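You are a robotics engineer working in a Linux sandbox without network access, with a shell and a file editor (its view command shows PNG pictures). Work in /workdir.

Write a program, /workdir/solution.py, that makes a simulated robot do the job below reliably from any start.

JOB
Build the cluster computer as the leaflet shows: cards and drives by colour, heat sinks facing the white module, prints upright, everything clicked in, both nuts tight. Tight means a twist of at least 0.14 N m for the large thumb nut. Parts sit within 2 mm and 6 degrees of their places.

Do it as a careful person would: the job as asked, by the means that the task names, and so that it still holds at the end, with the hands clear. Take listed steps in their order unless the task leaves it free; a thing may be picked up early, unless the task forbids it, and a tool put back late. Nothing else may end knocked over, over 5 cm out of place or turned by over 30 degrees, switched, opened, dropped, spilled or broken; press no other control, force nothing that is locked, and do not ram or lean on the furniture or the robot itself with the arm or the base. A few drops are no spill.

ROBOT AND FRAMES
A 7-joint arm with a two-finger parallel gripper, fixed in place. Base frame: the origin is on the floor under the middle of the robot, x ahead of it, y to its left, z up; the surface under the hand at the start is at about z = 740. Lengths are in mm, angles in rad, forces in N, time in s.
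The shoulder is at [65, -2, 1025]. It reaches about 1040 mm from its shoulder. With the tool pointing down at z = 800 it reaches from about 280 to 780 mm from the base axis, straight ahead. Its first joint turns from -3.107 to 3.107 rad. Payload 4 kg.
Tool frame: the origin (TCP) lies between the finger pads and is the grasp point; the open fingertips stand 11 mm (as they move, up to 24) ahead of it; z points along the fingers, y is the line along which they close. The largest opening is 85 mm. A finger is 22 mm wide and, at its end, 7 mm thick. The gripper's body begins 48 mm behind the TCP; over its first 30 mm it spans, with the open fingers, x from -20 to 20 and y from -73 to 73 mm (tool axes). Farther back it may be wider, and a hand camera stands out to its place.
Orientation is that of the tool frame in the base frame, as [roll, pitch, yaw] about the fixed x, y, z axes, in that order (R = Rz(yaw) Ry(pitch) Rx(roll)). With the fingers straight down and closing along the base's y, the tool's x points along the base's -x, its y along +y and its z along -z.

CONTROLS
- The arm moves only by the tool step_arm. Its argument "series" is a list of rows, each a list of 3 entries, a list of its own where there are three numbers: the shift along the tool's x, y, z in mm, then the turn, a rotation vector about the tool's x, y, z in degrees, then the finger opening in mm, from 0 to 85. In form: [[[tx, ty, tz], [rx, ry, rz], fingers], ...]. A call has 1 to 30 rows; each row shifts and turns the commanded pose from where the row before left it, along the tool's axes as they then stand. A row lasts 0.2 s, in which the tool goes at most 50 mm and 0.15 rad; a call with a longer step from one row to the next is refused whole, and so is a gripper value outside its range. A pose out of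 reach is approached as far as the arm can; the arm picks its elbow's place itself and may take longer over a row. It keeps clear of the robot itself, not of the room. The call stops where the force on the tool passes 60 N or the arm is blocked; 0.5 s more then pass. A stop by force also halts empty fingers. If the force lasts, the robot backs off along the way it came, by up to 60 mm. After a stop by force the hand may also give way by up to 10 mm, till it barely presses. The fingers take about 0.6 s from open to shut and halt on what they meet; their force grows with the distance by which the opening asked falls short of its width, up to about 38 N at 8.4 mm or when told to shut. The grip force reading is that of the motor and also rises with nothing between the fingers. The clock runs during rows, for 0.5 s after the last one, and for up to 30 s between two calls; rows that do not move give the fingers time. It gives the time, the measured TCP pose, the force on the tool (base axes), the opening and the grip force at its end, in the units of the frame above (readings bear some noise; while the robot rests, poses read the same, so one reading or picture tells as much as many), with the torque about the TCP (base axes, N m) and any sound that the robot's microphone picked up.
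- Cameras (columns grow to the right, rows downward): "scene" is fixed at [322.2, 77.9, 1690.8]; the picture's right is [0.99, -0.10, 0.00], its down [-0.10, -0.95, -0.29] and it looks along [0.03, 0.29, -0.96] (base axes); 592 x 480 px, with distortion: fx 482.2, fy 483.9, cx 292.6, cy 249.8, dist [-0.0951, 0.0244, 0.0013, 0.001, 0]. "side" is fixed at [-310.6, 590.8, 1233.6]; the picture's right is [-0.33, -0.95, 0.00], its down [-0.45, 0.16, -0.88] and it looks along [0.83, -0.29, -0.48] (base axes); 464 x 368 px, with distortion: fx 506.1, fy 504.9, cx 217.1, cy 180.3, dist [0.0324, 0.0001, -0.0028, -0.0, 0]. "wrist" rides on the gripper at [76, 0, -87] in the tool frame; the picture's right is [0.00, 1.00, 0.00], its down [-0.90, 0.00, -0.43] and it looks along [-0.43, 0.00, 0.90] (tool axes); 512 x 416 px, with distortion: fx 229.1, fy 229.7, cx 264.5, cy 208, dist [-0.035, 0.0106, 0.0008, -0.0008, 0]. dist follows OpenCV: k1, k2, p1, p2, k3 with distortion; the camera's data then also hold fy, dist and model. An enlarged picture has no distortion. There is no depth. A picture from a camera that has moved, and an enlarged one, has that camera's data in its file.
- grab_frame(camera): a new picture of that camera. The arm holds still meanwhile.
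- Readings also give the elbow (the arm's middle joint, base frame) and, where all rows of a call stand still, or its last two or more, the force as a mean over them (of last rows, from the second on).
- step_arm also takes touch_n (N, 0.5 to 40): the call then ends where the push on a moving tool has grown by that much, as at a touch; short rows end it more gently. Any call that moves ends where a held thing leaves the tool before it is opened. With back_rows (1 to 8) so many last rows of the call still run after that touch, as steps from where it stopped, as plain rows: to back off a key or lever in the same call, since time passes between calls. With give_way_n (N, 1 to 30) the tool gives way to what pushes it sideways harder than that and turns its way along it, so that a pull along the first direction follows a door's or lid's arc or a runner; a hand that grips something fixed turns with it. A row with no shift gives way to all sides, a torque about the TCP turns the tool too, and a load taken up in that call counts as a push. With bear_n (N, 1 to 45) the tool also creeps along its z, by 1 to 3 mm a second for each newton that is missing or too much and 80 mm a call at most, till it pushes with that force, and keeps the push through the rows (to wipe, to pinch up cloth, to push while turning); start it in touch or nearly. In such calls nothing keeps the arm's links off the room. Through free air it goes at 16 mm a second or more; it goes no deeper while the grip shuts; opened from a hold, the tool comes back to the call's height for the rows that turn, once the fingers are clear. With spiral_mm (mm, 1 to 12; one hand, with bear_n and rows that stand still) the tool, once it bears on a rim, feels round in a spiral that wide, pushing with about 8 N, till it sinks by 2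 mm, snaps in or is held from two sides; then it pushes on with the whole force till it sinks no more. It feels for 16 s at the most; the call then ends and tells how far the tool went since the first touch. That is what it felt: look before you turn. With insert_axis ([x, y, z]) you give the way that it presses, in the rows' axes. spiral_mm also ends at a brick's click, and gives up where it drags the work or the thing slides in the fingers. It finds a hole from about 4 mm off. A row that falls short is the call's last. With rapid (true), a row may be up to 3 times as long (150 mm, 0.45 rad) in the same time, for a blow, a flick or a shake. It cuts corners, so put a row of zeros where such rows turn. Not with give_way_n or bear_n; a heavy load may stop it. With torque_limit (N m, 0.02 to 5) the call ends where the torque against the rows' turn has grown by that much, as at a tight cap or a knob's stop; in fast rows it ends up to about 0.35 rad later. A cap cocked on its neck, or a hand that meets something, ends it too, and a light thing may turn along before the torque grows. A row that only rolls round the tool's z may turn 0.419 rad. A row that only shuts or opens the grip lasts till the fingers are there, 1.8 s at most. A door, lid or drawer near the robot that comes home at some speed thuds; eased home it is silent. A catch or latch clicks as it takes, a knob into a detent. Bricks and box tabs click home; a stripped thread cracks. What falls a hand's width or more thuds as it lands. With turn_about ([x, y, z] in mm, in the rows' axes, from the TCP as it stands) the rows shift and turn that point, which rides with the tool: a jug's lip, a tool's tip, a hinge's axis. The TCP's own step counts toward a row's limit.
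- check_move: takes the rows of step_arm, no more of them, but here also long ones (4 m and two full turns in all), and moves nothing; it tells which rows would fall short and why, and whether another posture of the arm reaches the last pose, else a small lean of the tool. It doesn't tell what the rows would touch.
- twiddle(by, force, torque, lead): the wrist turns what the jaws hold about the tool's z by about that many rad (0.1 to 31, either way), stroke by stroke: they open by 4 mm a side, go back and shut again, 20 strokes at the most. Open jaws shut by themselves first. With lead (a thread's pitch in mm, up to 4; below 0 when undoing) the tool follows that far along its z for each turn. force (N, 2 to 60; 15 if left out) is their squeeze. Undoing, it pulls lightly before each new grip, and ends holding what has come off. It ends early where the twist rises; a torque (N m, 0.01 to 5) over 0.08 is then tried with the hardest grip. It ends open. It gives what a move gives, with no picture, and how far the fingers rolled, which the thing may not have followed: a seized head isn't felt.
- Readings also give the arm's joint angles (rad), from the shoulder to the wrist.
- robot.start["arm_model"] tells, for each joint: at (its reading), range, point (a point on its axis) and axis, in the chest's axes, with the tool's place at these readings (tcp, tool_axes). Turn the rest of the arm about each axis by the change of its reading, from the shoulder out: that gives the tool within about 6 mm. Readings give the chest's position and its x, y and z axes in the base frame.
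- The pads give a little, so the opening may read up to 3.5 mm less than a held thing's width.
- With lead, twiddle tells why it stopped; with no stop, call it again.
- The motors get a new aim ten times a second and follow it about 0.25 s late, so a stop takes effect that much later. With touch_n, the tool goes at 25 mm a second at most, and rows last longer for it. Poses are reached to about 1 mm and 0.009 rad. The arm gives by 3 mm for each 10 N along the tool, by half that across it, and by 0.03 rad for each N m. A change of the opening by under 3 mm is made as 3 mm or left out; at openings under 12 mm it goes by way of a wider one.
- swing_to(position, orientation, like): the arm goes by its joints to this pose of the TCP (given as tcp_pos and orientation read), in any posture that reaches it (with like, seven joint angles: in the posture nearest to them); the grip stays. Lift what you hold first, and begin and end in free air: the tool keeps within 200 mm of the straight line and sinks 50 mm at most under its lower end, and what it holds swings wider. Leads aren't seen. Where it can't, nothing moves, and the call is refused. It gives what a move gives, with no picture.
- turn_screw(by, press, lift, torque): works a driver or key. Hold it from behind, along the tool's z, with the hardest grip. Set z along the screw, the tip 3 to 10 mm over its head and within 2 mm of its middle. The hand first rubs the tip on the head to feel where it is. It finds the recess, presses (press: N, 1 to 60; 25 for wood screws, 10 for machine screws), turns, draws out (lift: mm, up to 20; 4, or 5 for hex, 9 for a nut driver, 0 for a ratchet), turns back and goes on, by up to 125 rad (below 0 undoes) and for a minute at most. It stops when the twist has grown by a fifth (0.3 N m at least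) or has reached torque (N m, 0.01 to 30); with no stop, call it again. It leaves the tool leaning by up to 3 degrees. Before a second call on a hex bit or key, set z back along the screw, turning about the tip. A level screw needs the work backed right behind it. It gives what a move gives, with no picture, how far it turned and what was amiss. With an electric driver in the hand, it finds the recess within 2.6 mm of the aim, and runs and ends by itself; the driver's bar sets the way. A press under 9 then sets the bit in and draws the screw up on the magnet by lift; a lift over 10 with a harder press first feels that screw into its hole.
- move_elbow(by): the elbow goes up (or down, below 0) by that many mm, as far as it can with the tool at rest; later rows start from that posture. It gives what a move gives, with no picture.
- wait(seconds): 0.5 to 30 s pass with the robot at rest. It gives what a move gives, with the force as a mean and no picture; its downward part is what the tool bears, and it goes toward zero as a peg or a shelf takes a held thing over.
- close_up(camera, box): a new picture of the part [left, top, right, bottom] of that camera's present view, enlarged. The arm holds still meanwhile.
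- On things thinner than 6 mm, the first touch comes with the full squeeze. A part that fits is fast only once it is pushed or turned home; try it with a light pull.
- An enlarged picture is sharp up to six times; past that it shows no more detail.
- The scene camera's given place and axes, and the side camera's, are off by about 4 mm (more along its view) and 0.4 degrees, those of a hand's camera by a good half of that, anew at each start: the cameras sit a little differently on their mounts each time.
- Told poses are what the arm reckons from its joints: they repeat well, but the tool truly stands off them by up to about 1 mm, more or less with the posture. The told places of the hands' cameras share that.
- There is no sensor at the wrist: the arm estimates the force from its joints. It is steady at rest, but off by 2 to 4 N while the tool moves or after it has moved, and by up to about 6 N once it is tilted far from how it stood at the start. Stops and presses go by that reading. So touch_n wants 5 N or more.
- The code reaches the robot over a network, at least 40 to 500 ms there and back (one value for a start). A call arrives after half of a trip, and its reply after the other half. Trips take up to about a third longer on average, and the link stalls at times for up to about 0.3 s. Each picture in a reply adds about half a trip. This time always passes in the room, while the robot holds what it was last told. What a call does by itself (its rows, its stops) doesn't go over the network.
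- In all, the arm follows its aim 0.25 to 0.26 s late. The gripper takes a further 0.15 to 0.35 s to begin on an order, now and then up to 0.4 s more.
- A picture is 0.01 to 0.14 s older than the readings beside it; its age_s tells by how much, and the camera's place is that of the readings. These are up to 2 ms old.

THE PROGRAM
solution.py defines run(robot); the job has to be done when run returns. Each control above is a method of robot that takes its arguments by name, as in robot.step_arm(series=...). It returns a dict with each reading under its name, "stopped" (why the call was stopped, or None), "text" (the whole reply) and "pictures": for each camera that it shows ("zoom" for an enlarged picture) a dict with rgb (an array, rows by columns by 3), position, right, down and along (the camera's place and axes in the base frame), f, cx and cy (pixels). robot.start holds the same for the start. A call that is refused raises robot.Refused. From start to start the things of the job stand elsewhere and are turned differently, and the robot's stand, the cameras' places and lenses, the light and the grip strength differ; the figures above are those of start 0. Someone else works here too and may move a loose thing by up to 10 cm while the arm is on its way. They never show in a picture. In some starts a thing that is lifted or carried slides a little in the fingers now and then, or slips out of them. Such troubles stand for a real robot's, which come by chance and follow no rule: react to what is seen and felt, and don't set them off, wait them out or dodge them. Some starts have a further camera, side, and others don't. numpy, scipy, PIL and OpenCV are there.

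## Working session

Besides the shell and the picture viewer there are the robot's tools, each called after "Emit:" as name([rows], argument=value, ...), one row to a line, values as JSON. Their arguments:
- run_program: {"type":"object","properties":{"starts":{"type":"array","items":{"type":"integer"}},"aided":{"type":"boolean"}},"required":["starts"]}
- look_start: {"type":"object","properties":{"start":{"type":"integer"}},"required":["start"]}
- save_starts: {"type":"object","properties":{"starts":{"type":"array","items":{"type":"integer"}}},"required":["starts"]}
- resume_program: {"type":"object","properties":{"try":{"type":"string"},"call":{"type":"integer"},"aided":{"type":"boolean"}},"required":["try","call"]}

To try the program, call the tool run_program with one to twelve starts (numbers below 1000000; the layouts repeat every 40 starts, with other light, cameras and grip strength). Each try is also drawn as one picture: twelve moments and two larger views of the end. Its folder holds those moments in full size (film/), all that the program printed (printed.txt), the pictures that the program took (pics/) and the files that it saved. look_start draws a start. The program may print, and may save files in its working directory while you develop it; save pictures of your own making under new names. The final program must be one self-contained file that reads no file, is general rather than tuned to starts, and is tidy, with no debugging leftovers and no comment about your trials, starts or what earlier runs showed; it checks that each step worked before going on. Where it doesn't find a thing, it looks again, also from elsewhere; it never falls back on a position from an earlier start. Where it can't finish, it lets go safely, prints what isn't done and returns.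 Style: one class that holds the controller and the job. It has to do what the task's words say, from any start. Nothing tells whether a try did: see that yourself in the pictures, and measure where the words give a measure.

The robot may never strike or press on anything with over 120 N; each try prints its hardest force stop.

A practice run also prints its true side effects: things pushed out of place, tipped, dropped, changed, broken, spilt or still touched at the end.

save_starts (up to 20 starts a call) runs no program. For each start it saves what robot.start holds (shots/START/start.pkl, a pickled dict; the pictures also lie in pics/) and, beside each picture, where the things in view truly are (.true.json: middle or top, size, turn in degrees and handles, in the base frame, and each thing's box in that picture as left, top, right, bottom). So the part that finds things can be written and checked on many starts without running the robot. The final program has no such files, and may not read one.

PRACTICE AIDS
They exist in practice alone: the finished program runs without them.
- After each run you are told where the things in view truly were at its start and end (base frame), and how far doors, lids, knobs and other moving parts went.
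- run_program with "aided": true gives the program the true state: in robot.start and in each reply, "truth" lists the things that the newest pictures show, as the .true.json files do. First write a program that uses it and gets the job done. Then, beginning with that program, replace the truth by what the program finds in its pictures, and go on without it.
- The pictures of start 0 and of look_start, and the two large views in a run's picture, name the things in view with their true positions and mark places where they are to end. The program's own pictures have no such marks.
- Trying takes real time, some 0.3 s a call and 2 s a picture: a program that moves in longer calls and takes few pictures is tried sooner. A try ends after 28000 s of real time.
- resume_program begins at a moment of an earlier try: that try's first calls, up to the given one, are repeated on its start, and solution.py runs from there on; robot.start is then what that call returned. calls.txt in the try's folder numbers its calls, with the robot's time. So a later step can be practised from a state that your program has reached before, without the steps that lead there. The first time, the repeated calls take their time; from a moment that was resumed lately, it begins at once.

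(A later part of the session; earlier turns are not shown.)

```bash
cd /workdir && sed -n 355,392p src/a_geom.py; cat src/c_find.py
```

```text
    place, first, second = thing.edges[:, :3], thing.edges[:, 3:6], thing.edges[:, 6:9]
    rounding, outline, crease = thing.edges[:, 9:].T
    axis = place - rounding[:, None] * (first + second)
    ray = unit(eye - axis)
    a, b = (ray * first).sum(1), (ray * second).sum(1)
    both = (a > 0) & (b > 0)
    out = np.where(both[:, None], first + second, abs(b)[:, None] * first + abs(a)[:, None] * second)
    place = axis + rounding[:, None] * unit(out)
    weight = np.where(both, crease, outline) * (np.maximum(a, b) > 0.04)
    keep = np.flatnonzero(weight > 0)
    keep = keep[in_sight(place[keep], at, view, others)]
    keep = keep[~hidden(place[keep], eye, thing.solids, own=True)]
    return place[keep], np.cross(first[keep], second[keep]), weight[keep], keep


def edge_search(thing, at, view, others, reach):
    """For each visible edge sample, the steps of colour found across it within reach (mm)."""
    place, along, weight, number = edges_in_view(thing, at, view, others)
    if len(place) < 4:
        return None
    points = apply(at, place)
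    pixel = project(view, points)
    run = unit(project(view, apply(at, place + 0.1 * along)) - pixel)
    across = np.c_[-run[:, 1], run[:, 0]]
    scale = view.f / apply(inv(view.camera), points)[:, 2]
    span = int(min(reach * np.median(scale), 60)) + 4
    steps = np.arange(-span, span + 1.0)
    grid = pixel[:, None] + steps[None, :, None] * across[:, None]
    profile = sum(sample(view.image, grid + shift * run[:, None]) for shift in (-1.5, 0, 1.5)) / 3
    slope = norm(profile[:, 2:] - profile[:, :-2])
    left, middle, right = slope[:, :-2], slope[:, 1:-1], slope[:, 2:]
    peak = (middle > left) & (middle >= right)
    where = steps[2:-2] + 0.5 * (left - right) / np.minimum(left - 2 * middle + right, -1e-9)
    contrast = middle / (profile[:, 2:-2].mean(2) + 25)
    strength = peak * np.clip((contrast - 0.015) / 0.08, 0, 1) * np.sqrt(middle / slope.max(1, keepdims=True).clip(1e-6))
    return SimpleNamespace(view=view, place=place, pixel=pixel, across=across, scale=scale, weight=weight,
                           where=where * peak, strength=strength, number=number)



# ---------------------------------------------------------------- finding things by their colours
# A tone is the logarithm of the brightness and of the ratios of red and of blue to green, less that of the mat.

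GREY = np.array([0.05, -0.025])
HUES = {'red': (-5, 14, 0.4), 'orange': (-46, 12, 0.42), 'brown': (-39, 12, 0.15), 'yellow': (-80, 12, 0.35),
        'gold': (-72, 14, 0.25), 'green': (-141, 15, 0.3), 'board': (-135, 25, 0.13), 'blue': (141, 20, 0.3),
        'navy': (131, 30, 0.1)}
ALIKE = {'board': 'green', 'black': 'sooty'}


def ramp(values, low, high):
    return np.clip((values - low) / (high - low), 0, 1)


def tones(image):
    logs = np.log(image + 8.0)
    return np.stack([logs.mean(-1), logs[..., 0] - logs[..., 1], logs[..., 2] - logs[..., 1]], -1)


def mat_tone(views):
    """The tone of the bluish grey that most of the pictures' area shows."""
    values = np.vstack([tones(view.image[::6, ::6]).reshape(-1, 3) for view in views])
    values = values[(norm(values[:, 1:] - (-0.06, 0.04)) < 0.2) & (values[:, 0] > 4.3)]
    if len(values) < 100:
        return np.array([5.0, -0.06, 0.04])
    trials = values[::len(values) // 100]
    counts = np.array([(norm((values - trial) / (5, 1, 1)) < 0.025).sum() for trial in trials])
    return trials[np.argmax(counts * np.exp(2 * trials[:, 0] + 8 * (trials[:, 2] - trials[:, 1])))]


def likeness(tone, colour):
    """How well tones suit the name of a colour, from 0 to 1."""
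    light, tint = tone[..., 0], tone[..., 1:] - GREY
    strength = np.hypot(tint[..., 0], tint[..., 1])
    if colour in HUES:
        hue, span, least = HUES[colour]
        off = np.degrees(abs(wrap(np.arctan2(tint[..., 1], tint[..., 0]) - np.radians(hue))))
        match = ramp(off, span + 10, span) * ramp(strength, 0.7 * least, 1.3 * least)
        return match * ramp(light, -0.1, -0.22) * ramp(strength, 0.45, 0.3) if colour == 'navy' else match
    plain = ramp(strength, 0.2, 0.13)
    if colour == 'white':
        return plain * ramp(tone[..., 1] - tone[..., 2], 0.055, 0.105) * ramp(light, -0.9, -0.6)
    if colour == 'silver':
        return plain * ramp(light, -0.4, 0.0)
    if colour == 'black':
        return plain * ramp(light, -0.35, -0.6)
    if colour == 'sooty':
        return np.maximum(likeness(tone, 'black'), likeness(tone, 'brown'))
    if colour == 'dark':
        return ramp(light, -0.25, -0.55) * ramp(strength, 0.5, 0.3)
    if colour in ('mat', 'lit mat'):
        return ramp(np.hypot(tone[..., 1], tone[..., 2]), 0.07, 0.04) * ramp(light - 0.3 * (colour != 'mat'), -0.8, -0.55)
    return plain * ramp(light, -1.1, -0.7)


def disc(view, diameter):
    """A disc of so many mm on the table, in a picture's pixels."""
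    width = int(diameter * view.f / view.range) | 1
    return cv2.getStructuringElement(cv2.MORPH_ELLIPSE, (width, width))


def colour_map(view, colour):
    """A picture's likeness to a colour.

    'open' is where it shows the room and not the hand, and 'gleam' a narrow shine of metal. The fan's colours
    are taken without the wires of its grille.
    """
    if colour not in view.maps:
        if colour == 'open':
            view.maps[colour] = np.ones(view.image.shape[:2], np.float32)
            for body, at in view.cover:
                for solid in body.solids:
                    points = apply(at, np.vstack([solid.corners, skin(solid)]))
                    points = points[apply(inv(view.camera), points)[:, 2] > 5]
                    if len(points):
                        cv2.fillConvexPoly(view.maps[colour], cv2.convexHull(project(view, points).astype(np.int32)), 0)
            view.maps[colour] = cv2.erode(view.maps[colour], np.ones((5, 5)))
        elif colour == 'gleam':
            ridges = cv2.morphologyEx(tones(view.image)[..., 0], cv2.MORPH_TOPHAT, disc(view, 16))
            view.maps[colour] = (ramp(ridges, 0.04, 0.2) * colour_map(view, 'grey')).astype(np.float32)
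        else:
            view.maps[colour] = likeness(tones(view.image) - view.mat, colour).astype(np.float32)
            if colour in ('brown', 'sooty'):
                view.maps[colour] = cv2.morphologyEx(view.maps[colour], cv2.MORPH_CLOSE, disc(view, 6))
    return view.maps[colour]


def from_above(views, colour, corner, cell, count, heights):
    """A map of where a colour fills all of the given heights, as a mean over the pictures, and their number."""
    total, seen = np.zeros((2, count, count), np.float32)
    for view in views:
        lens = np.array([[view.f, 0, view.centre[0]], [0, view.f, view.centre[1]], [0, 0, 1]]) @ inv(view.camera)[:3]
        warps = [lens @ np.array([[cell, 0, corner[0]], [0, cell, corner[1]], [0, 0, z], [0, 0, 1]]) for z in heights]
        shown, filled = (np.min([cv2.warpPerspective(colour_map(view, name), warp, (count, count),
                                                     flags=cv2.INTER_LINEAR | cv2.WARP_INVERSE_MAP)
                                 for warp in warps], 0) for name in ('open', colour))
        total += shown * filled
        seen += shown
    return total / (seen + 0.5), seen


def sightings(key, rest, views, centre, radius, most):
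    """The likeliest poses of a thing that rests on the table in a given way, and how its patch of colour stands out."""
    half, middle = abs(rest[:3, :3]) @ key.half, apply(rest, key.centre)
    cell = max(1.0, half[:2].min() / 4)
    corner, count = centre[:2] - radius, int(2 * radius / cell)
    heights = centre[2] + middle[2] + (np.array([-0.8, 0.8]) * half[2] if half[2] > 2 else np.zeros(1))
    filled, _ = from_above(views, key.colour, corner, cell, count, heights)
    margin = max(3.0, half[:2].min() / 2)
    steps = cell * np.arange(-int((norm(half[:2]) + 2 * margin) / cell), int((norm(half[:2]) + 2 * margin) / cell) + 1)
    grid = np.stack(np.meshgrid(steps, steps), -1)
    upright = key.round and abs(rest[2, 2]) > 0.9
    yaws = np.linspace(0, np.pi, 1 if upright else int(np.clip(8 * half[:2].max() / half[:2].min(), 18, 36)), False)
    best, best_yaw = np.zeros((2, count, count), np.float32)
    for yaw in yaws:
        outside = norm(grid) - half[0] if upright else (abs(grid @ pose(turn=yaw * Z)[:2, :2]) - half[:2]).max(-1)
        inner, outer = outside < -0.3, (outside > 0.7) & (outside < 0.7 + margin)
        score = cv2.filter2D(filled, -1, inner / inner.sum() - outer / outer.sum())
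        best_yaw[score > best], best = yaw, np.maximum(best, score)
    peaks = np.argwhere((best > 0.12) & (best == cv2.dilate(best, np.ones((9, 9)))))
    peaks = peaks[norm(cell * peaks - radius) < radius]
    peaks = sorted(peaks, key=lambda peak: -best[tuple(peak)])[:most]
    return [(pose(np.r_[corner + cell * peak[::-1], centre[2]], float(best_yaw[tuple(peak)]) * Z)
             @ pose(-middle * (1, 1, 0)) @ rest, best[tuple(peak)]) for peak in peaks]


def face_points(solid, count=4):
    """Points spread over a solid's faces, count by count on each, and the normals there."""
    shares = np.array(list(product((2 * np.arange(count) + 1) / count - 1, repeat=2)))
    normals = np.repeat(np.vstack([np.eye(3), -np.eye(3)]), len(shares), 0)
    points = np.vstack([np.insert(shares, k, side, 1) for side in (1, -1) for k in range(3)])
    if solid.round:
        points[:, :2] = unit(points[:, :2]) * np.where(normals[:, 2:] == 0, 1, 0.7)
        normals[:, :2] = points[:, :2] * (normals[:, 2:] == 0)
    return solid.centre + points * solid.half, normals


def colour_match(thing, at, views, others=()):
    """How well the pictures show a shape's colours where they should, from 0 to 1.

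    A dark plug or a brown rotor counts only where the thing has fallen over and bares it.
    """
    matches = []
    for solid in thing.solids:
        if solid.colour and (solid.colour not in ('dark', 'brown') or at[2, 2] < 0.8):
            points, normals = face_points(solid)
            total = weight = 0.0
            for view in views:
                eye = apply(inv(at), view.camera[:3, 3])
                facing = (unit(eye - points) * normals).sum(1)
                keep = np.flatnonzero(facing > 0.15)
                keep = keep[in_sight(points[keep], at, view, others)]
                keep = keep[~hidden(points[keep], eye, thing.solids, own=True)]
                if len(keep):
                    pixels = project(view, apply(at, points[keep]))[None]
                    total += sample(colour_map(view, solid.colour), pixels)[0] @ facing[keep] ** 2
                    weight += facing[keep] @ facing[keep]
            if weight > 0.1:
                matches.append(total / weight)
    return (np.mean(matches) + np.min(matches)) / 2 if matches else 0.0


def fin_evidence(at, view):
    """Over zero where a card shows stripes just if its heat sink faces the camera; zero where the picture can't tell."""
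    eye = apply(inv(at), view.camera[:3, 3]) - 38 * Z
    if abs(unit(eye)[0]) < 0.35 or view.f / norm(eye) < 1.8:
        return 0.0
    side, heights = np.sign(eye[0]), np.arange(31, 46, 0.3)
    points = np.array([[(10 * side, y, z) for y in range(-12, 13)] for z in heights])
    levels = tones(sample(view.image, project(view, apply(at, points))))[..., 0].mean(1)
    levels -= np.polyval(np.polyfit(heights, levels, 2), heights)
    return side * min(abs(np.mean(levels * np.exp(2j * np.pi * heights / FIN_PITCH))) - 0.02, 0.02)


def facing(part, at, views, others):
    """How much more a part's shade, lettering or fins show where they should than half a turn away."""
    if part.shade is None:
        return 0.0
    if part.kind == 'card' and at[2, 2] < 0.8:
        return sum(fin_evidence(at, view) for view in views if len(in_sight(38 * Z[None], at, view, others)))
    levels = []
    for points in (part.shade, part.shade * (-1, -1, 1)):
        values = []
        for view in views:
            keep = in_sight(points, at, view, others)
            keep = keep[~hidden(points[keep], apply(inv(at), view.camera[:3, 3]), part.shape.solids, own=True)]
            if len(keep):
                values += list(tones(sample(view.image, project(view, apply(at, points[keep]))[None]))[0, :, 0])
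        if len(values) < len(points) / 2:
            return 0.0
        levels.append(-abs(np.diff(values)).mean() if part.kind == 'module' else np.mean(values))
    return levels[1] - levels[0]


def best_views(thing, at, views, most=3):
    """Those pictures that show most of a shape, in most detail."""
    points = thing.skin[::4]
    worth = [len(in_sight(points, at, view, ())) ** 2 * view.f / norm(view.camera[:3, 3] - at[:3, 3]) for view in views]
    return [views[k] for k in np.argsort(worth)[::-1][:most] if worth[k] > 0.2 * max(worth) and worth[k] > 0]


def settle(part, at, views, others, spread, tilt=None):
    """Fits a loose thing to pictures, and rates the result by its edges and its colours."""
    best = best_views(part.shape, at, views)
    tilt = tilt or (0.1 if part.kind == 'backplane' else 0.004 if abs(at[2, :3]).max() > 0.9999 else 0.02)
    frame = pose(apply(at, part.shape.middle))
    spin = 1e-4 if part.turns > 2 and abs(at[2, 2]) > 0.99 else spread / max(part.shape.radius, 20)
    found = fit(part.shape, at, best, others, (spread, spread, 0.6 + 30 * tilt, tilt, tilt, spin), frame,
                (spread, spread / 2, 0.6, 0.3))
    shade = facing(part, found.at, views, others)
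    if shade < 0:
        found = fit(part.shape, found.at @ pose(turn=np.pi * Z), best, others,
                    (1, 1, 0.6 + 30 * tilt, tilt, tilt, spin), frame, (0.6, 0.3))
    found.match, found.shade = colour_match(part.shape, found.at, views, others), min(abs(shade), 0.25)
    found.score = found.support * min(1.0, found.match / (part.vivid if at[2, 2] > 0.8 else 0.85))
    return found


def resettle(part, views, others):
    """Fits a thing anew to pictures, and tells whether it has been knocked askew since it was last seen."""
    same = settle(part, part.at, views, others, 3.0)
    askew = max((settle(part, part.at @ pose(turn=slope * Y), views, others, 4.0, 0.15) for slope in (0, -0.15, 0.15)),
                key=lambda found: found.score)
    same.knocked, askew.knocked = False, True
    return askew if askew.score > max(same.score + 0.1, 0.5) else same


def taken(part, at, others):
    """Whether a part at this pose would be where another thing is, or where it has been mistaken before."""
    spot = apply(at, part.key.centre)
    return (any(distance(apply(inv(frame), spot)[None], other.solids) < 2 for other, frame in others)
            or any(norm(spot - decoy) < 8 for decoy in part.decoys))


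def search(part, rests, views, centre, radius, others):
    """The places of a thing round a point on the table that are worth a thought, the best rated first."""
    guesses = []
    for rest in rests:
        for at, contrast in sightings(part.key, rest, views, centre, radius, 40):
            if not taken(part, at, others):
                spot = apply(at, part.key.centre)
                shown = [view for view in views if len(in_sight(part.shape.corners, at, view, ()))]
                for turn in (0, np.pi) if part.kind in ('chassis', 'backplane', 'card') else (0,):
                    guess = about(spot, turn * Z) @ at
                    guesses.append((contrast * colour_match(part.shape, guess, shown), guess, shown))
    places = [settle(part, guess @ pose(turn=slope * Y), shown, others, max(3.0, part.shape.radius / 25))
              for promise, guess, shown in sorted(guesses, key=lambda entry: -entry[0])[:10] if promise > 0.04
              for slope in ((0, -0.15, 0.15, -0.3, 0.3) if part.kind == 'backplane' else (0,))]
    return sorted(places, key=lambda found: -found.score)


def silhouette_rating(thing, views):
    """A function that rates many poses of a shape by how its colours fill its outline in pictures, and end there."""
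    body, probes = thing.solids[0], []
    halo = SimpleNamespace(**{**vars(body), 'half': body.half + 2.5})
    for solid, share in [(body, 1.8), (halo, -0.8)] + [(solid, 0.3) for solid in thing.solids[1:] if solid.colour]:
        count = 6 if solid.colour == body.colour else 3
        points, normals = face_points(solid, count)
        faces, whole = solid.half.prod() / solid.half, body if solid is halo else solid
        weights = share * (abs(normals) @ faces) * 2 / count ** 2 / sum(whole.half.prod() / whole.half)
        maps = [cv2.GaussianBlur(colour_map(view, solid.colour.replace('grey', 'gleam')) * colour_map(view, 'open'),
                                 (0, 0), view.f / view.range) - (solid.colour != body.colour) for view in views]
        probes.append((np.float32(points - body.centre).T, np.float32(normals).T, np.float32(weights), maps))

    def rating(places, turns):
        total, seen = 0.0, 0.5
        for number, view in enumerate(views):
            middles = np.float32(apply(inv(view.camera), places))
            shown = cv2.remap(colour_map(view, 'open'), np.float32(project(view, places))[None], None, cv2.INTER_NEAREST)[0]
            axes = np.float32(view.camera[:3, :3].T @ turns)
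            toward = -(unit(middles)[:, None] @ axes)[:, 0]
            for points, normals, weights, maps in probes:
                local = (axes.reshape(-1, 3) @ points).reshape(len(places), 3, -1) + middles[..., None]
                columns, rows = (np.float32(view.centre[k]) + np.float32(view.f) * local[:, k] / local[:, 2] for k in (0, 1))
                values = cv2.remap(maps[number], columns, rows, cv2.INTER_LINEAR)
                total += shown * ((values * (toward @ normals).clip(0)) @ weights)
            seen += shown
        return total / seen
    return rating


def tumbles(thing, views, centre, radius):
    """Poses of any attitude and height at which a shape suits the colours of pictures, the best first.

    Many random poses, where the pictures agree on the colour of its body, are each improved by random steps.
    """
    random, body, cell = np.random.default_rng(0), thing.solids[0], 3.0
    corner, silhouettes = centre - (radius, radius, 0), silhouette_rating(thing, views)

    def rating(places, turns):
        matrices = turns.as_matrix()
        lowest = (matrices[:, 2] @ (thing.corners - body.centre).T).min(1) + places[:, 2] - centre[2]
        return silhouettes(places, matrices) + lowest.clip(None, 0) / 30

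    filled = np.array([from_above(views, body.colour.replace('grey', 'gleam'), corner, cell, int(2 * radius / cell),
                                  [centre[2] + height])[0] for height in np.arange(0, 130, cell)], float).T ** 6
    chance = (filled / (gaussian_filter(filled, body.half.max() / cell) + 0.002) + 1e-9).ravel()
    places = corner + cell * np.c_[np.unravel_index(random.choice(chance.size, 1000, p=chance / chance.sum()), filled.shape)]
    turns = Rotation.from_quat(random.normal(size=(len(places), 4)))
    ratings = rating(places, turns)
    for size in np.geomspace(1, 0.1, 90):
        shifts, spins = random.normal(0, size, (2, *places.shape)) * (random.random((2, *places.shape)) < 0.5)
        shifted = places + turns.apply(shifts * (3 + body.half / 4))
        turned = turns * Rotation.from_rotvec(0.5 * spins)
        trial = rating(shifted, turned)
        better = trial > ratings
        places[better], turns[better], ratings[better] = shifted[better], turned[better], trial[better]
    return [pose(places[k], turns[k].as_matrix()) @ pose(-body.centre) for k in np.argsort(-ratings) if ratings[k] > 0.03]


def unexplained(view, colour, others):
    """A copy of a picture in which a colour counts for little where known things account for it."""
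    weight = np.ones(view.image.shape[:2], np.float32)
    solids = [(apply(at, solid.corners), solid.colour) for thing, at in others for solid in thing.solids]
    for corners, own in sorted(solids, key=lambda solid: solid[0][:, 2].max()):
        if apply(inv(view.camera), corners)[:, 2].min() > 20:
            cv2.fillConvexPoly(weight, cv2.convexHull(project(view, corners).astype(np.int32)),
                               0.3 if colour in (own, ALIKE.get(own)) else 1.0)
    return SimpleNamespace(**{**vars(view), 'maps': {**view.maps, colour: colour_map(view, colour) * weight}})


def could_rest(part, at, table, others):
    """Whether a part at this pose is clear of the table and of other things, yet near enough to one of them."""
    height = apply(at, part.shape.corners)[:, 2].min() - table
    core = apply(at, part.shape.solids[0].centre + np.vstack([0 * Z, 0.7 * np.diag(part.shape.solids[0].half),
                                                              -0.7 * np.diag(part.shape.solids[0].half)]))
    return (height > -3 and (bool(part.ups) or at[2, 2] > 0.5)
            and all(distance(apply(inv(frame), core), other.solids) > -1 for other, frame in others)
            and (height < 25 or clearance(part.shape, at, others, 5) < 5))


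def search_fallen(part, views, centre, radius, others, starts=()):
    """Like search, for a part that may lie or lean in any way; starts are poses to try among the others."""
    body, guesses = part.shape.solids[0], []
    views = [unexplained(view, body.colour, others) for view in views]
    for at in tumbles(part.shape, views, centre, radius):
        near = [guess for guess in guesses if norm(apply(guess, body.centre) - apply(at, body.centre)) < 25]
        if (len(guesses) < 40 and len(near) < 14
                and all(norm(apply(guess, part.shape.corners) - apply(at, part.shape.corners)).max() > 7 for guess in near)
                and not taken(part, at, others) and could_rest(part, at, centre[2] - 3, others)):
            guesses.append(at)
    standing = [found for height in {0, part.stand}
                for found in search(part, [pose(height * Z)], views, centre, radius, others)[:2]]
    if part.kind == 'pillar':
        guesses += [found.at @ about(part.key.centre, 0.22 * np.array([np.cos(way), np.sin(way), 0]))
                    for found in standing for way in np.arange(6) * np.pi / 3]
    places = [settle(part, righted(part, at), views, others, 3.0, 0.15) for at in guesses + list(starts)]
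    places = sorted(places + standing, key=lambda found: -found.score)
    places += [settle(part, righted(part, found.at @ about(body.centre, np.pi * axis)), views, others, 2.0, 0.1)
               for found in places[:4] for axis in (X, Y, Z, 0 * Z)]
    lying = []
    for found, up in product(sorted(places, key=lambda found: -found.score)[:12], part.ups):
        at = resting(part, found.at, up, centre[2])
        if (abs(found.at[2, :3] @ up) > 0.3 or part.kind == 'drive') and abs(apply(at - found.at, body.centre)[2]) < 9:
            if all(norm(apply(at - other, part.shape.corners)).max() > 3 for other in lying):
                lying.append(at)
    for at in lying:
        found = settle(part, at, views, others, 3.0, 0.004)
        height = apply(found.at, part.shape.corners)[:, 2].min() - centre[2]
        if abs(height) < 2:
            found.at, found.score = raised(found.at, -height), 1.08 * found.score
        places.append(found)
    places = [found for found in places if could_rest(part, found.at, centre[2], others) and not taken(part, found.at, others)]
    return sorted(places, key=lambda found: -found.score * (1 + 0.5 * found.shade * (part.kind != 'card')))


def ground_map(views, centre, things):
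    """A map of how high things stand round a point on the table, and the roomiest spots on the mat.

    Whatever is neither known nor bare mat is taken for a low thing.
    """
    cell, count = 4.0, 250
    corner = centre[:2] - cell * count / 2
    heights = np.where(from_above(views, 'lit mat', corner, cell, count, [centre[2]])[0] > 0.4, 0, 20).astype(np.float32)
    for body, at in things:
        for solid in body.solids:
            points = apply(at, solid.corners)
            outline = cv2.convexHull(np.rint((points[:, :2] - corner) / cell).astype(np.int32))
            heights = np.maximum(heights, cv2.fillConvexPoly(0 * heights, outline, points[:, 2].max() - centre[2]))
    places = corner + cell * np.stack(np.meshgrid(*[np.arange(count)] * 2), -1)
    room = cell * cv2.distanceTransform((heights == 0).astype(np.uint8), cv2.DIST_L2, 5)
    worth = room.clip(0, 70) - (abs(norm(places - SHOULDER[:2]) - 500) - 80).clip(0) / 3
    spots = []
    for _ in range(3):
        spots.append(np.r_[places[np.unravel_index(worth.argmax(), worth.shape)], centre[2]])
        worth[norm(places - spots[-1][:2]) < 90] = -np.inf
    return SimpleNamespace(corner=corner, cell=cell, spots=spots, table=centre[2],
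                           heights=cv2.dilate(heights, np.ones((3, 3))))


def crowding(ground, points):
    """How deep points reach into what stands on the table, all told."""
    cells = np.rint((points[:, :2] - ground.corner) / ground.cell).astype(int).clip(0, len(ground.heights) - 1)
    heights = ground.heights[cells[:, 1], cells[:, 0]]
    return ((heights + 8 - points[:, 2] + ground.table).clip(0) * (heights > 0)).sum()


def leaflet(views, centre):
    """The most evident leaflet behind a point, searched as a sloping sheet of white; None if there is none."""
    cell, count, slope = 6.0, 260, np.radians(60)
    corner, heights = centre[:2] - cell * count / 2, (0, 8, 30, 70, 130)
    maps = []
    for height in heights:
        (white, seen), (mat, _) = (from_above(views, colour, corner, cell, count, [centre[2] + height])
                                   for colour in ('white', 'mat'))
        maps.append(white - 0.3 * seen.clip(0, 1) - 2 * mat if height else -2 * white)
    steps = cell * np.arange(-36, 37)
    grid = np.stack(np.meshgrid(steps, steps), -1)
    best, foot = 0.0, None
    for yaw in bearing(centre) - np.pi / 2 + np.arange(-0.8, 0.8, 0.04):
        along, back = np.moveaxis(grid @ pose(turn=yaw * Z)[:2, :2], -1, 0)
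        score = 0.0
        for height, evidence in zip(heights, maps):
            row = ramp(abs(back - (height / np.tan(slope) if height else -12)), 8, 0) * (abs(along) < LEAFLET_WIDTH / 2)
            score += cv2.filter2D(evidence, -1, row / row.sum())
        if score.max() > best:
            peak = np.unravel_index(score.argmax(), score.shape)
            best, foot = score.max(), pose(np.r_[corner + cell * np.array(peak[::-1]), centre[2]], yaw * Z)
    if foot is None:
        return None
    found = fit(leaflet_shape(3), foot @ pose(turn=slope * X), views, (), (10, 10, 2, 0.01, 1e-3, 0.04), foot,
                (10, 5, 2.5, 1.2))
    return found.at if best * found.support > 0.22 else None
```

```bash
cd /workdir && sed -n 1,400p src/d_job.py
```

```text
# ---------------------------------------------------------------- the controller and the job

SURE = 0.48        # the rating from which a sighting counts as the thing itself
LIGHT_TOUCH = 8.0  # N
NUT_TWIST = 0.22   # N m, safely over what counts as tight
NUT_PITCH = 0.7    # mm
REGRIP = 3.0       # what setting a part down counts against an awkward grip


class Trouble(Exception):
    """A step that didn't work out."""


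class Builder:
    """Moves the arm, looks through its cameras and builds the kit, one part after the other."""

    def __init__(self, robot):
        self.robot = robot
        self.table = 740.0
        self.chassis = None
        self.chassis_shape = chassis_shape()
        self.parts = kit()
        self.leaflets = []
        self.surveys = 0
        self.held = self.hold = self.in_hand = self.gripped = self.dropped = None
        self.stage = self.ground = None
        self.snags = []
        self.clicked = False
        self.sightings = []
        self.camera_error = np.eye(4)
        self.bias = np.zeros(3)
        self.mat = None
        self.note(robot.start)
        self.gap = min(85.0, robot.start['finger_gap'])
        wrist = robot.start['pictures']['wrist']
        self.mount = inv(self.tool) @ self.camera_pose(wrist)
        self.lens = self.view_of(wrist)

    # ------------------------------------------------------------ moving

    def note(self, reply):
        """Takes in the readings of a reply, and notices the loss of a held part."""
        self.state = reply
        self.tool = pose(reply['tcp_pos'] + self.bias, Rotation.from_euler('xyz', reply['orientation']).as_matrix())
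        self.listen(reply)
        if self.held and (reply['finger_gap'] < self.hold.width - 5 or 'left the tool' in (reply['stopped'] or '')):
            part, self.dropped, self.held = self.held, self.tool[:3, 3], None
            part.at, part.hint, part.upset, part.decoys = None, self.tool[:3, 3], True, []
            raise Trouble('it slipped out of the fingers')

    def listen(self, reply):
        self.clicked |= any(line.startswith('heard') and ('snap' in line or 'click' in line)
                            for line in reply['text'].splitlines())

    def follow(self, poses, **options):
        """Leads the tool through closely spaced poses; tells whether it got to the last one."""
        poses = [self.tool] + poses
        steps = [offset(a, b) for a, b in zip(poses, poses[1:])]
        rows = [[step[:3].round(3).tolist(), np.degrees(step[3:]).round(3).tolist(), float(self.gap)] for step in steps]
        for first in range(0, len(rows), 30):
            self.note(self.robot.step_arm(series=rows[first:first + 30], **options))
            miss = offset(poses[min(first + 30, len(rows))], self.tool)
            if self.state['stopped'] or norm(miss[:3]) > 8 or norm(miss[3:]) > 0.05:
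                return False
        return True

    def move(self, *goals, stride=45.0, pause=0, **options):
        """Moves the tool to one pose after the other, then rests for some rows."""
        poses = [self.tool]
        for goal in goals:
            twist = np.clip(self.state['joint angles'][6], -1, 1) if len(poses) == 1 else 0.0
            poses += path(poses[-1], goal, stride, twist)
        return self.follow(poses[1:] + [poses[-1]] * pause, **options)

    def nudge(self, goal, **options):
        """A fine move; it leaves out a turn that is too small for the arm to make."""
        if norm(offset(self.tool, goal)[3:]) < 0.009:
            point = self.in_hand[:3, 3] if self.held else np.zeros(3)
            goal = pose(apply(goal, point) - apply(self.tool, point)) @ self.tool
        return self.move(goal, **options)

    def set_gap(self, gap):
        self.gap = gap
        self.move(pause=1)

    def draw_back(self, distance):
        """Takes the hand up and out; a second go makes up for a stop by the force that is still on it."""
        clear = drawn_in(backed(self.tool, distance))
        return self.move(clear, stride=20) or self.move(clear, stride=20)

    def aloft(self, tool, extra=0.0):
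        """The pose over a given one at which the hand and its load pass over all but the leaflets."""
        tops = [apply(at, body.corners)[:, 2].max() for body, at in self.surroundings(tall=False)]
        lowest = min(apply(at, body.corners)[:, 2].min() for body, at in self.load(tool))
        return drawn_in(raised(tool, max(max(tops + [self.table + 100]) + 20 + extra - lowest, 0)))

    def load(self, tool):
        """The hand and what it holds, each as a shape and its pose."""
        if self.held:
            return [(hand_shape(self.hold.width), tool), (self.held.shape, tool @ self.in_hand)]
        return [(hand_shape(round(self.gap)), tool)]

    def clear_of_leaflets(self, tool):
        return all(clearance(body, at, self.leaflets) > 10 for body, at in self.load(tool))

    def travel(self, goal):
        """Goes to a pose by way of free air."""
        step = offset(self.tool, goal)
        way = [goal]
        if norm(step[:3]) > 25 or norm(step[3:]) > 0.2:
            for extra in range(0, 200, 40):
                way = [self.aloft(self.tool, extra), self.aloft(goal, extra), goal]
                if all(map(self.clear_of_leaflets, path(way[0], way[1], 25)[:-1])):
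                    break
        if not self.move(*way):
            raise Trouble('the arm was held up on its way')

    def swing(self, tool):
        """Goes to a pose in free air by the joints, so that the elbow ends up straight over the arm."""
        direction, *_, twist = posture(tool)
        try:
            self.note(self.robot.swing_to(position=tool[:3, 3].tolist(),
                                          orientation=Rotation.from_matrix(tool[:3, :3]).as_euler('xyz').tolist(),
                                          like=[direction, 0.4, 0.0, 1.4, 0.0, 1.3, twist]))
        except self.robot.Refused:
            self.travel(tool)

    # ------------------------------------------------------------ looking

    @staticmethod
    def camera_pose(picture):
        axes = np.c_[picture['right'], picture['down'], picture['along']]
        return pose(picture['position'], Rotation.from_matrix(axes).as_matrix())

    def view_of(self, picture):
        return SimpleNamespace(camera=self.camera_pose(picture), f=picture['f'], cover=[], rgb=picture['rgb'],
                               maps={}, mat=self.mat, range=picture['position'][2] - self.table,
                               centre=np.array([picture['cx'], picture['cy']]),
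                               image=cv2.GaussianBlur(picture['rgb'].astype(np.float32), (0, 0), 1.0))

    def look(self, points):
        """An enlarged picture from the wrist that shows these points."""
        self.lens.camera = self.tool @ self.mount
        size = np.array(self.lens.image.shape[1::-1])
        pixels = np.clip(project(self.lens, points), 0, size)
        middle, half = (pixels.max(0) + pixels.min(0)) / 2, np.maximum(np.ptp(pixels, axis=0) / 2 + 4, size / 12)
        return self.enlarge(np.r_[np.clip(middle - half, 0, size - 40), np.clip(middle + half, 40, size)])

    def look_round(self, bottom=0.57):
        """Two enlarged pictures that show what the wrist camera sees past the fingers."""
        size = np.tile(self.lens.image.shape[1::-1], 2)
        return [self.enlarge(size * (left, bottom - 0.57, left + 0.57, bottom)) for left in (0, 0.43)]

    def enlarge(self, box):
        reply = self.robot.close_up(camera='wrist', box=[int(value) for value in box])
        self.listen(reply)
        view = self.view_of(reply['pictures']['zoom'])
        view.told = view.camera
        self.reckon(view.told)
        view.tool = self.tool
        view.camera = view.told @ self.camera_error
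        view.cover = [(hand_shape(round(min(self.state['finger_gap'], 85)), False), self.tool)] + self.leaflets
        return view

    def reckon(self, camera):
        """Reconciles the tool's readings with the told places of the wrist camera, which are steadier."""
        self.sightings.append((self.tool[:3, :3], camera[:3, 3] - self.state['tcp_pos'],
                               self.tool[:3, :3].T @ camera[:3, :3]))
        turns, gaps, mounts = map(np.array, zip(*self.sightings))
        terms = np.vstack([np.c_[turn, np.eye(3)] for turn in turns] + [0.2 * np.eye(6)[:3]])
        solution = np.linalg.lstsq(terms, np.r_[gaps.ravel(), 0.2 * CAMERA_MOUNT], rcond=None)[0]
        self.mount, self.bias = pose(solution[:3], Rotation.from_matrix(mounts.mean(0)).as_matrix()), solution[3:]
        self.tool = camera @ inv(self.mount)

    def viewpoint(self, target, twist, height, slant=0.15):
        """The tool pose from which the camera, about this high over a point, has it well clear of the fingers."""
        for height in height + np.arange(0, 200, 25):
            tool = pointing_down((0, 0, 0), bearing(target) + twist)
            tool[:3, 3] = target + height * Z - apply(tool @ self.mount, (0, 0, 0)) + slant * height * tool[:3, 0]
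            tool = leaned(tool, target)
            if all(clearance(body, at, self.surroundings()) > 10 for body, at in self.load(tool)):
                break
        return tool

    def peer(self, target, twist, height):
        """Pictures of the table round a point."""
        self.travel(self.viewpoint(target, twist, height))
        return self.look_round()

    # ------------------------------------------------------------ knowing where things are

    def surroundings(self, apart_from=None, tall=True):
        """The known things on the table, each as a shape and its pose."""
        things = [(part.shape, part.at) for part in self.parts
                  if part.at is not None and part is not apart_from and part is not self.held]
        if self.chassis is not None:
            things.append((self.chassis_shape, self.chassis))
        return things + (self.leaflets if tall else [])

    def assembly(self):
        """The chassis with all that is built into it, as one shape."""
        return joined([(self.chassis_shape, np.eye(4))] + [(part.shape, part.seat) for part in self.parts if part.done])

    def place_chassis(self, at):
        self.chassis = pose(np.r_[at[:2, 3], self.table], heading(at) * Z)
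        for part in self.parts:
            if part.seated:
                part.at = self.chassis @ part.seat

    def spot_chassis(self, views, centre, radius):
        """Searches pictures for the chassis; tells whether they show it."""
        places = search(model('chassis', self.assembly(), self.chassis_shape.solids[0]), [np.eye(4)], views, centre,
                        radius, ())
        if places and places[0].score > 0.4:
            self.place_chassis(places[0].at)
            return True
        return False

    def find_chassis(self):
        """Looks for the chassis, first in the direction in which the scene camera looks."""
        scene = self.camera_pose(self.robot.start['pictures']['scene'])
        ahead = bearing(apply(scene, (self.table - scene[2, 3]) / scene[2, 2] * Z))
        for turn, radius in ((0, 500), (-0.5, 560), (0.5, 560), (0, 380), (-1.1, 480), (1.1, 480), (0, 660)):
            spot = apply(pose(SHOULDER * (1, 1, 0), (ahead + turn) * Z), (radius, 0, self.table))
            self.swing(self.viewpoint(spot, 0, 420))
            views = self.look_round()
            for view in views:
                view.mat = mat_tone(views)
            if self.spot_chassis(views, spot, 400):
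                return
        raise Trouble('the chassis is nowhere to be seen')

    def calibrate(self):
        """Measures the chassis from several sides, and with it how the wrist camera sits on its mount."""
        centre = apply(self.chassis, (0, 10, 10))
        views = []
        for twist, height in ((-2.0, 230), (-0.7, 290), (0.7, 230), (2.0, 290)):
            self.travel(self.viewpoint(centre, twist, height))
            views.append(self.look(bounds(self.chassis_shape, self.chassis, 5)))
            if len(views) == 1:
                self.chassis = fit(self.chassis_shape, self.chassis, views, (), (10, 10, 1, 0.001, 0.001, 0.1),
                                   widths=(6, 3, 1.5, 0.8)).at
        stiffness = np.diag(np.array([20, 20, 0.5, 1e-4, 1e-4, 0.1, 3, 3, 3, 0.005, 0.005, 0.005]) ** -2.0)
        start, step = pose(np.r_[self.chassis[:2, 3], self.table], heading(self.chassis) * Z), np.zeros(12)
        for width in (2.5, 1.5, 0.8, 0.5, 0.3):
            searches = [edge_search(self.chassis_shape, self.chassis, view, (), 3 * width) for view in views]
            for _ in range(4):
                normal, pull = stiffness.copy(), -stiffness @ step
                for found in filter(None, searches):
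                    error, trust = edge_errors(found, self.chassis, width)
                    slopes = np.c_[edge_slopes(found, self.chassis, self.chassis),
                                   -edge_slopes(found, self.chassis, found.view.camera)]
                    normal += (slopes.T * trust * 0.15 / width) @ slopes
                    pull += (slopes.T * trust * 0.15 / width) @ error
                step += np.linalg.solve(normal, pull)
                self.chassis, self.camera_error = moved(start, step[:6]), moved(np.eye(4), step[6:])
                for view in views:
                    view.camera = view.told @ self.camera_error
        self.table, self.mat = self.chassis[2, 3], mat_tone(views)

    def look_about(self):
        """Pictures from all round the chassis, each time from other places."""
        centre = self.chassis[:3, 3]
        frame = pose(centre, (bearing(centre) + 0.35 * (self.surveys % 3)) * Z)
        self.surveys += 1
        places = ((-100, 160, 0), (70, 220, 0.6), (230, 150, 0), (230, -130, 0), (60, -170, -0.6), (-100, -130, 0))
        return [view for outward, left, twist in places for view in self.peer(apply(frame, (outward, left, 0)), twist, 400)]

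    def survey(self):
        """Looks for the leaflets and the loose parts."""
        centre, views = self.chassis[:3, 3], self.look_about()
        while self.surveys == 1 and len(self.leaflets) < 3 and (at := leaflet(views, centre)) is not None:
            self.leaflets.append((leaflet_shape(130, 3), at))
            for view in views:
                view.cover.append(self.leaflets[-1])
                view.maps.pop('open', None)
        self.review(views, centre, 480)
        self.identify([part for part in self.parts if part.at is None and not part.upset], views, centre, 480)

    def review(self, views, centre, radius, after_fall=False):
        """Checks the loose parts round a point against new pictures; a falling part may have knocked them."""
        for part in self.parts:
            if part.at is not None and not part.seated and norm((part.at[:3, 3] - centre)[:2]) < radius:
                found = resettle(part, views, self.surroundings(apart_from=part))
                if found.score < (0.45 if after_fall else 0.3):
                    part.at, part.hint, part.upset = None, part.at[:3, 3], part.upset or after_fall
                elif found.knocked:
                    part.at, part.hint, part.upset = found.at, found.at[:3, 3], True

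    def identify(self, parts, views, centre, radius):
        """Gives lost parts the best rated places in the pictures; like parts tend to stand together."""
        def rank(pair):
            found, part = pair
            company = any(other.kind == part.kind and 15 < norm((near.at - found.at)[:3, 3]) < 100
                          for near, other in pairs if near.score > 0.4 and other is not part)
            return norm((found.at[:3, 3] - centre)[:2]) / 2000 - found.score - 0.15 * company

        others = self.surroundings()
        places = {part.name: part for part in parts}
        places = {name: search(part, [pose(part.stand * Z)], views, centre, radius, others) for name, part in places.items()}
        pairs = [(found, part) for part in parts for found in places[part.name] if found.score > 0.15]
        doubtful = set()
        for found, part in sorted(pairs, key=rank):
            if part.at is None and id(part) not in doubtful and not taken(part, found.at, self.surroundings()):
                if found.score > SURE:
                    part.at, part.hint = found.at, None
                else:
                    part.hint = found.at[:3, 3]
                    doubtful.add(id(part))
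        for part in parts:
            if part.at is not None and facing(part, part.at, views, self.surroundings(apart_from=part)) < 0:
                part.at = part.at @ pose(turn=np.pi * Z)
            if all(other.at is not None for other in parts if other.name == part.name) and not part.decoys:
                part.decoys = [apply(found.at, part.key.centre) for found in places[part.name]
                               if norm((found.at - part.at)[:3, 3]) > 30 and not taken(part, found.at, self.surroundings())]

    def examine(self, part, guess):
        """Looks closely, from three sides, at a part that may lie in any way; gives the best rated pose or None."""
        middle, views = apply(guess, part.shape.middle), []
        for twist in (-2.0, 0.0, 2.0):
            self.travel(self.viewpoint(middle, twist, 230, 0.45))
            views.append(self.look(middle + SIGNS * (part.shape.radius + 8)))
        places = search_fallen(part, views, np.r_[middle[:2], self.table], part.shape.radius + 20,
                               self.surroundings(apart_from=part), [guess])
        return places[0] if places and places[0].score > SURE + 0.07 * (part.kind != 'card') else None

    def track_down(self, part, views, centre, radius):
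        """Examines the places where pictures seem to show a fallen part, and gives it the best of them."""
        tried, results = [], []
        for found in search_fallen(part, views, centre, radius, self.surroundings(apart_from=part)):
            middle = apply(found.at, part.shape.middle)
            if found.score > 0.2 and len(tried) < 4 and all(norm(middle - other) > 20 + part.shape.radius / 2 for other in tried):
                tried.append(middle)
                results += filter(None, [self.examine(part, found.at)])
                if results and results[-1].score > 0.68:
                    break
        if results:
            part.at = max(results, key=lambda found: found.score).at

    def inspect_hint(self, part):
        """Takes a closer look round the place where a part may be."""
        if part.at is None and part.hint is not None:
            spot, part.hint = np.r_[part.hint[:2], self.table], None
            views = []
            for twist in (-1.7, 0.0, 1.7) if part.upset else (-1.0, 1.0):
                self.travel(self.viewpoint(spot, twist, 310, 0.35))
                views += self.look_round(0.7)
            if part.upset:
                self.review(views, spot, 130, after_fall=True)
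                self.track_down(part, views, spot, 220)
            else:
                self.identify([part], views, spot, 180)

    def hunt(self, part):
        """Looks for a part until its place is known: first where it may be, then all over the mat."""
        hint = part.hint
        self.inspect_hint(part)
        if part.at is None and not part.upset:
            self.survey()
            self.inspect_hint(part)
            if part.at is None:
                part.hint, part.upset, part.decoys = hint, True, []
                self.inspect_hint(part)
        if part.at is None:
            self.track_down(part, self.look_about(), self.chassis[:3, 3], 420)
        if part.at is None:
            part.hint, part.upset, part.decoys = hint, False, []
            raise Trouble('it is nowhere to be seen')

    # ------------------------------------------------------------ choosing a grip

    def strain(self, tool, gap, others, lift):
        """How awkward a tool pose is: infinite if it is out of reach or the hand has no room there."""
        hand = hand_shape(round(gap))
        if (hand.corners @ tool[2, :3]).min() + tool[2, 3] < self.table + 0.5:
            return np.inf
        if not (in_reach(tool) and in_reach(backed(tool, lift))):
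            return np.inf
        room = 8.0
        for body, back in ((hand, 0), (hand, 25), (hand, 55), (hand_shape(round(gap - 7)), 0)) if others else ():
            room = clearance(body, backed(tool, back), others, room)
            if room < 0.5:
                return np.inf
        snags = sum(1 + 1.5 * (snag[:3, 2] @ tool[:3, 2] > 0.95) for snag in self.snags
                    if norm(apply(snag, 20 * Z) - apply(tool, 20 * Z)) < 12 and abs(snag[:3, 1] @ tool[:3, 1]) > 0.97)
        return (8 - room) / 8 + 2 * lean(tool) + max(0, abs(posture(tool)[5]) - 2.2) + snags

    def strain_on_mat(self, tool, gap, others=()):
        """Like strain, with regard to all that the map of the table shows under the back of the hand."""
        cost = self.strain(tool, gap, others, 30)
        if cost < np.inf:
            points = hand_shape(round(gap)).skin[::4]
            cost += crowding(self.ground, apply(tool, points[points[:, 2] < -10])) / 100
        return cost

    def best_pose(self, part, at, tool, gap, lift):
        """Of the like poses of a part at a place, the least awkward for a given hold, and how awkward it is."""
        others = self.surroundings(apart_from=part)
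```

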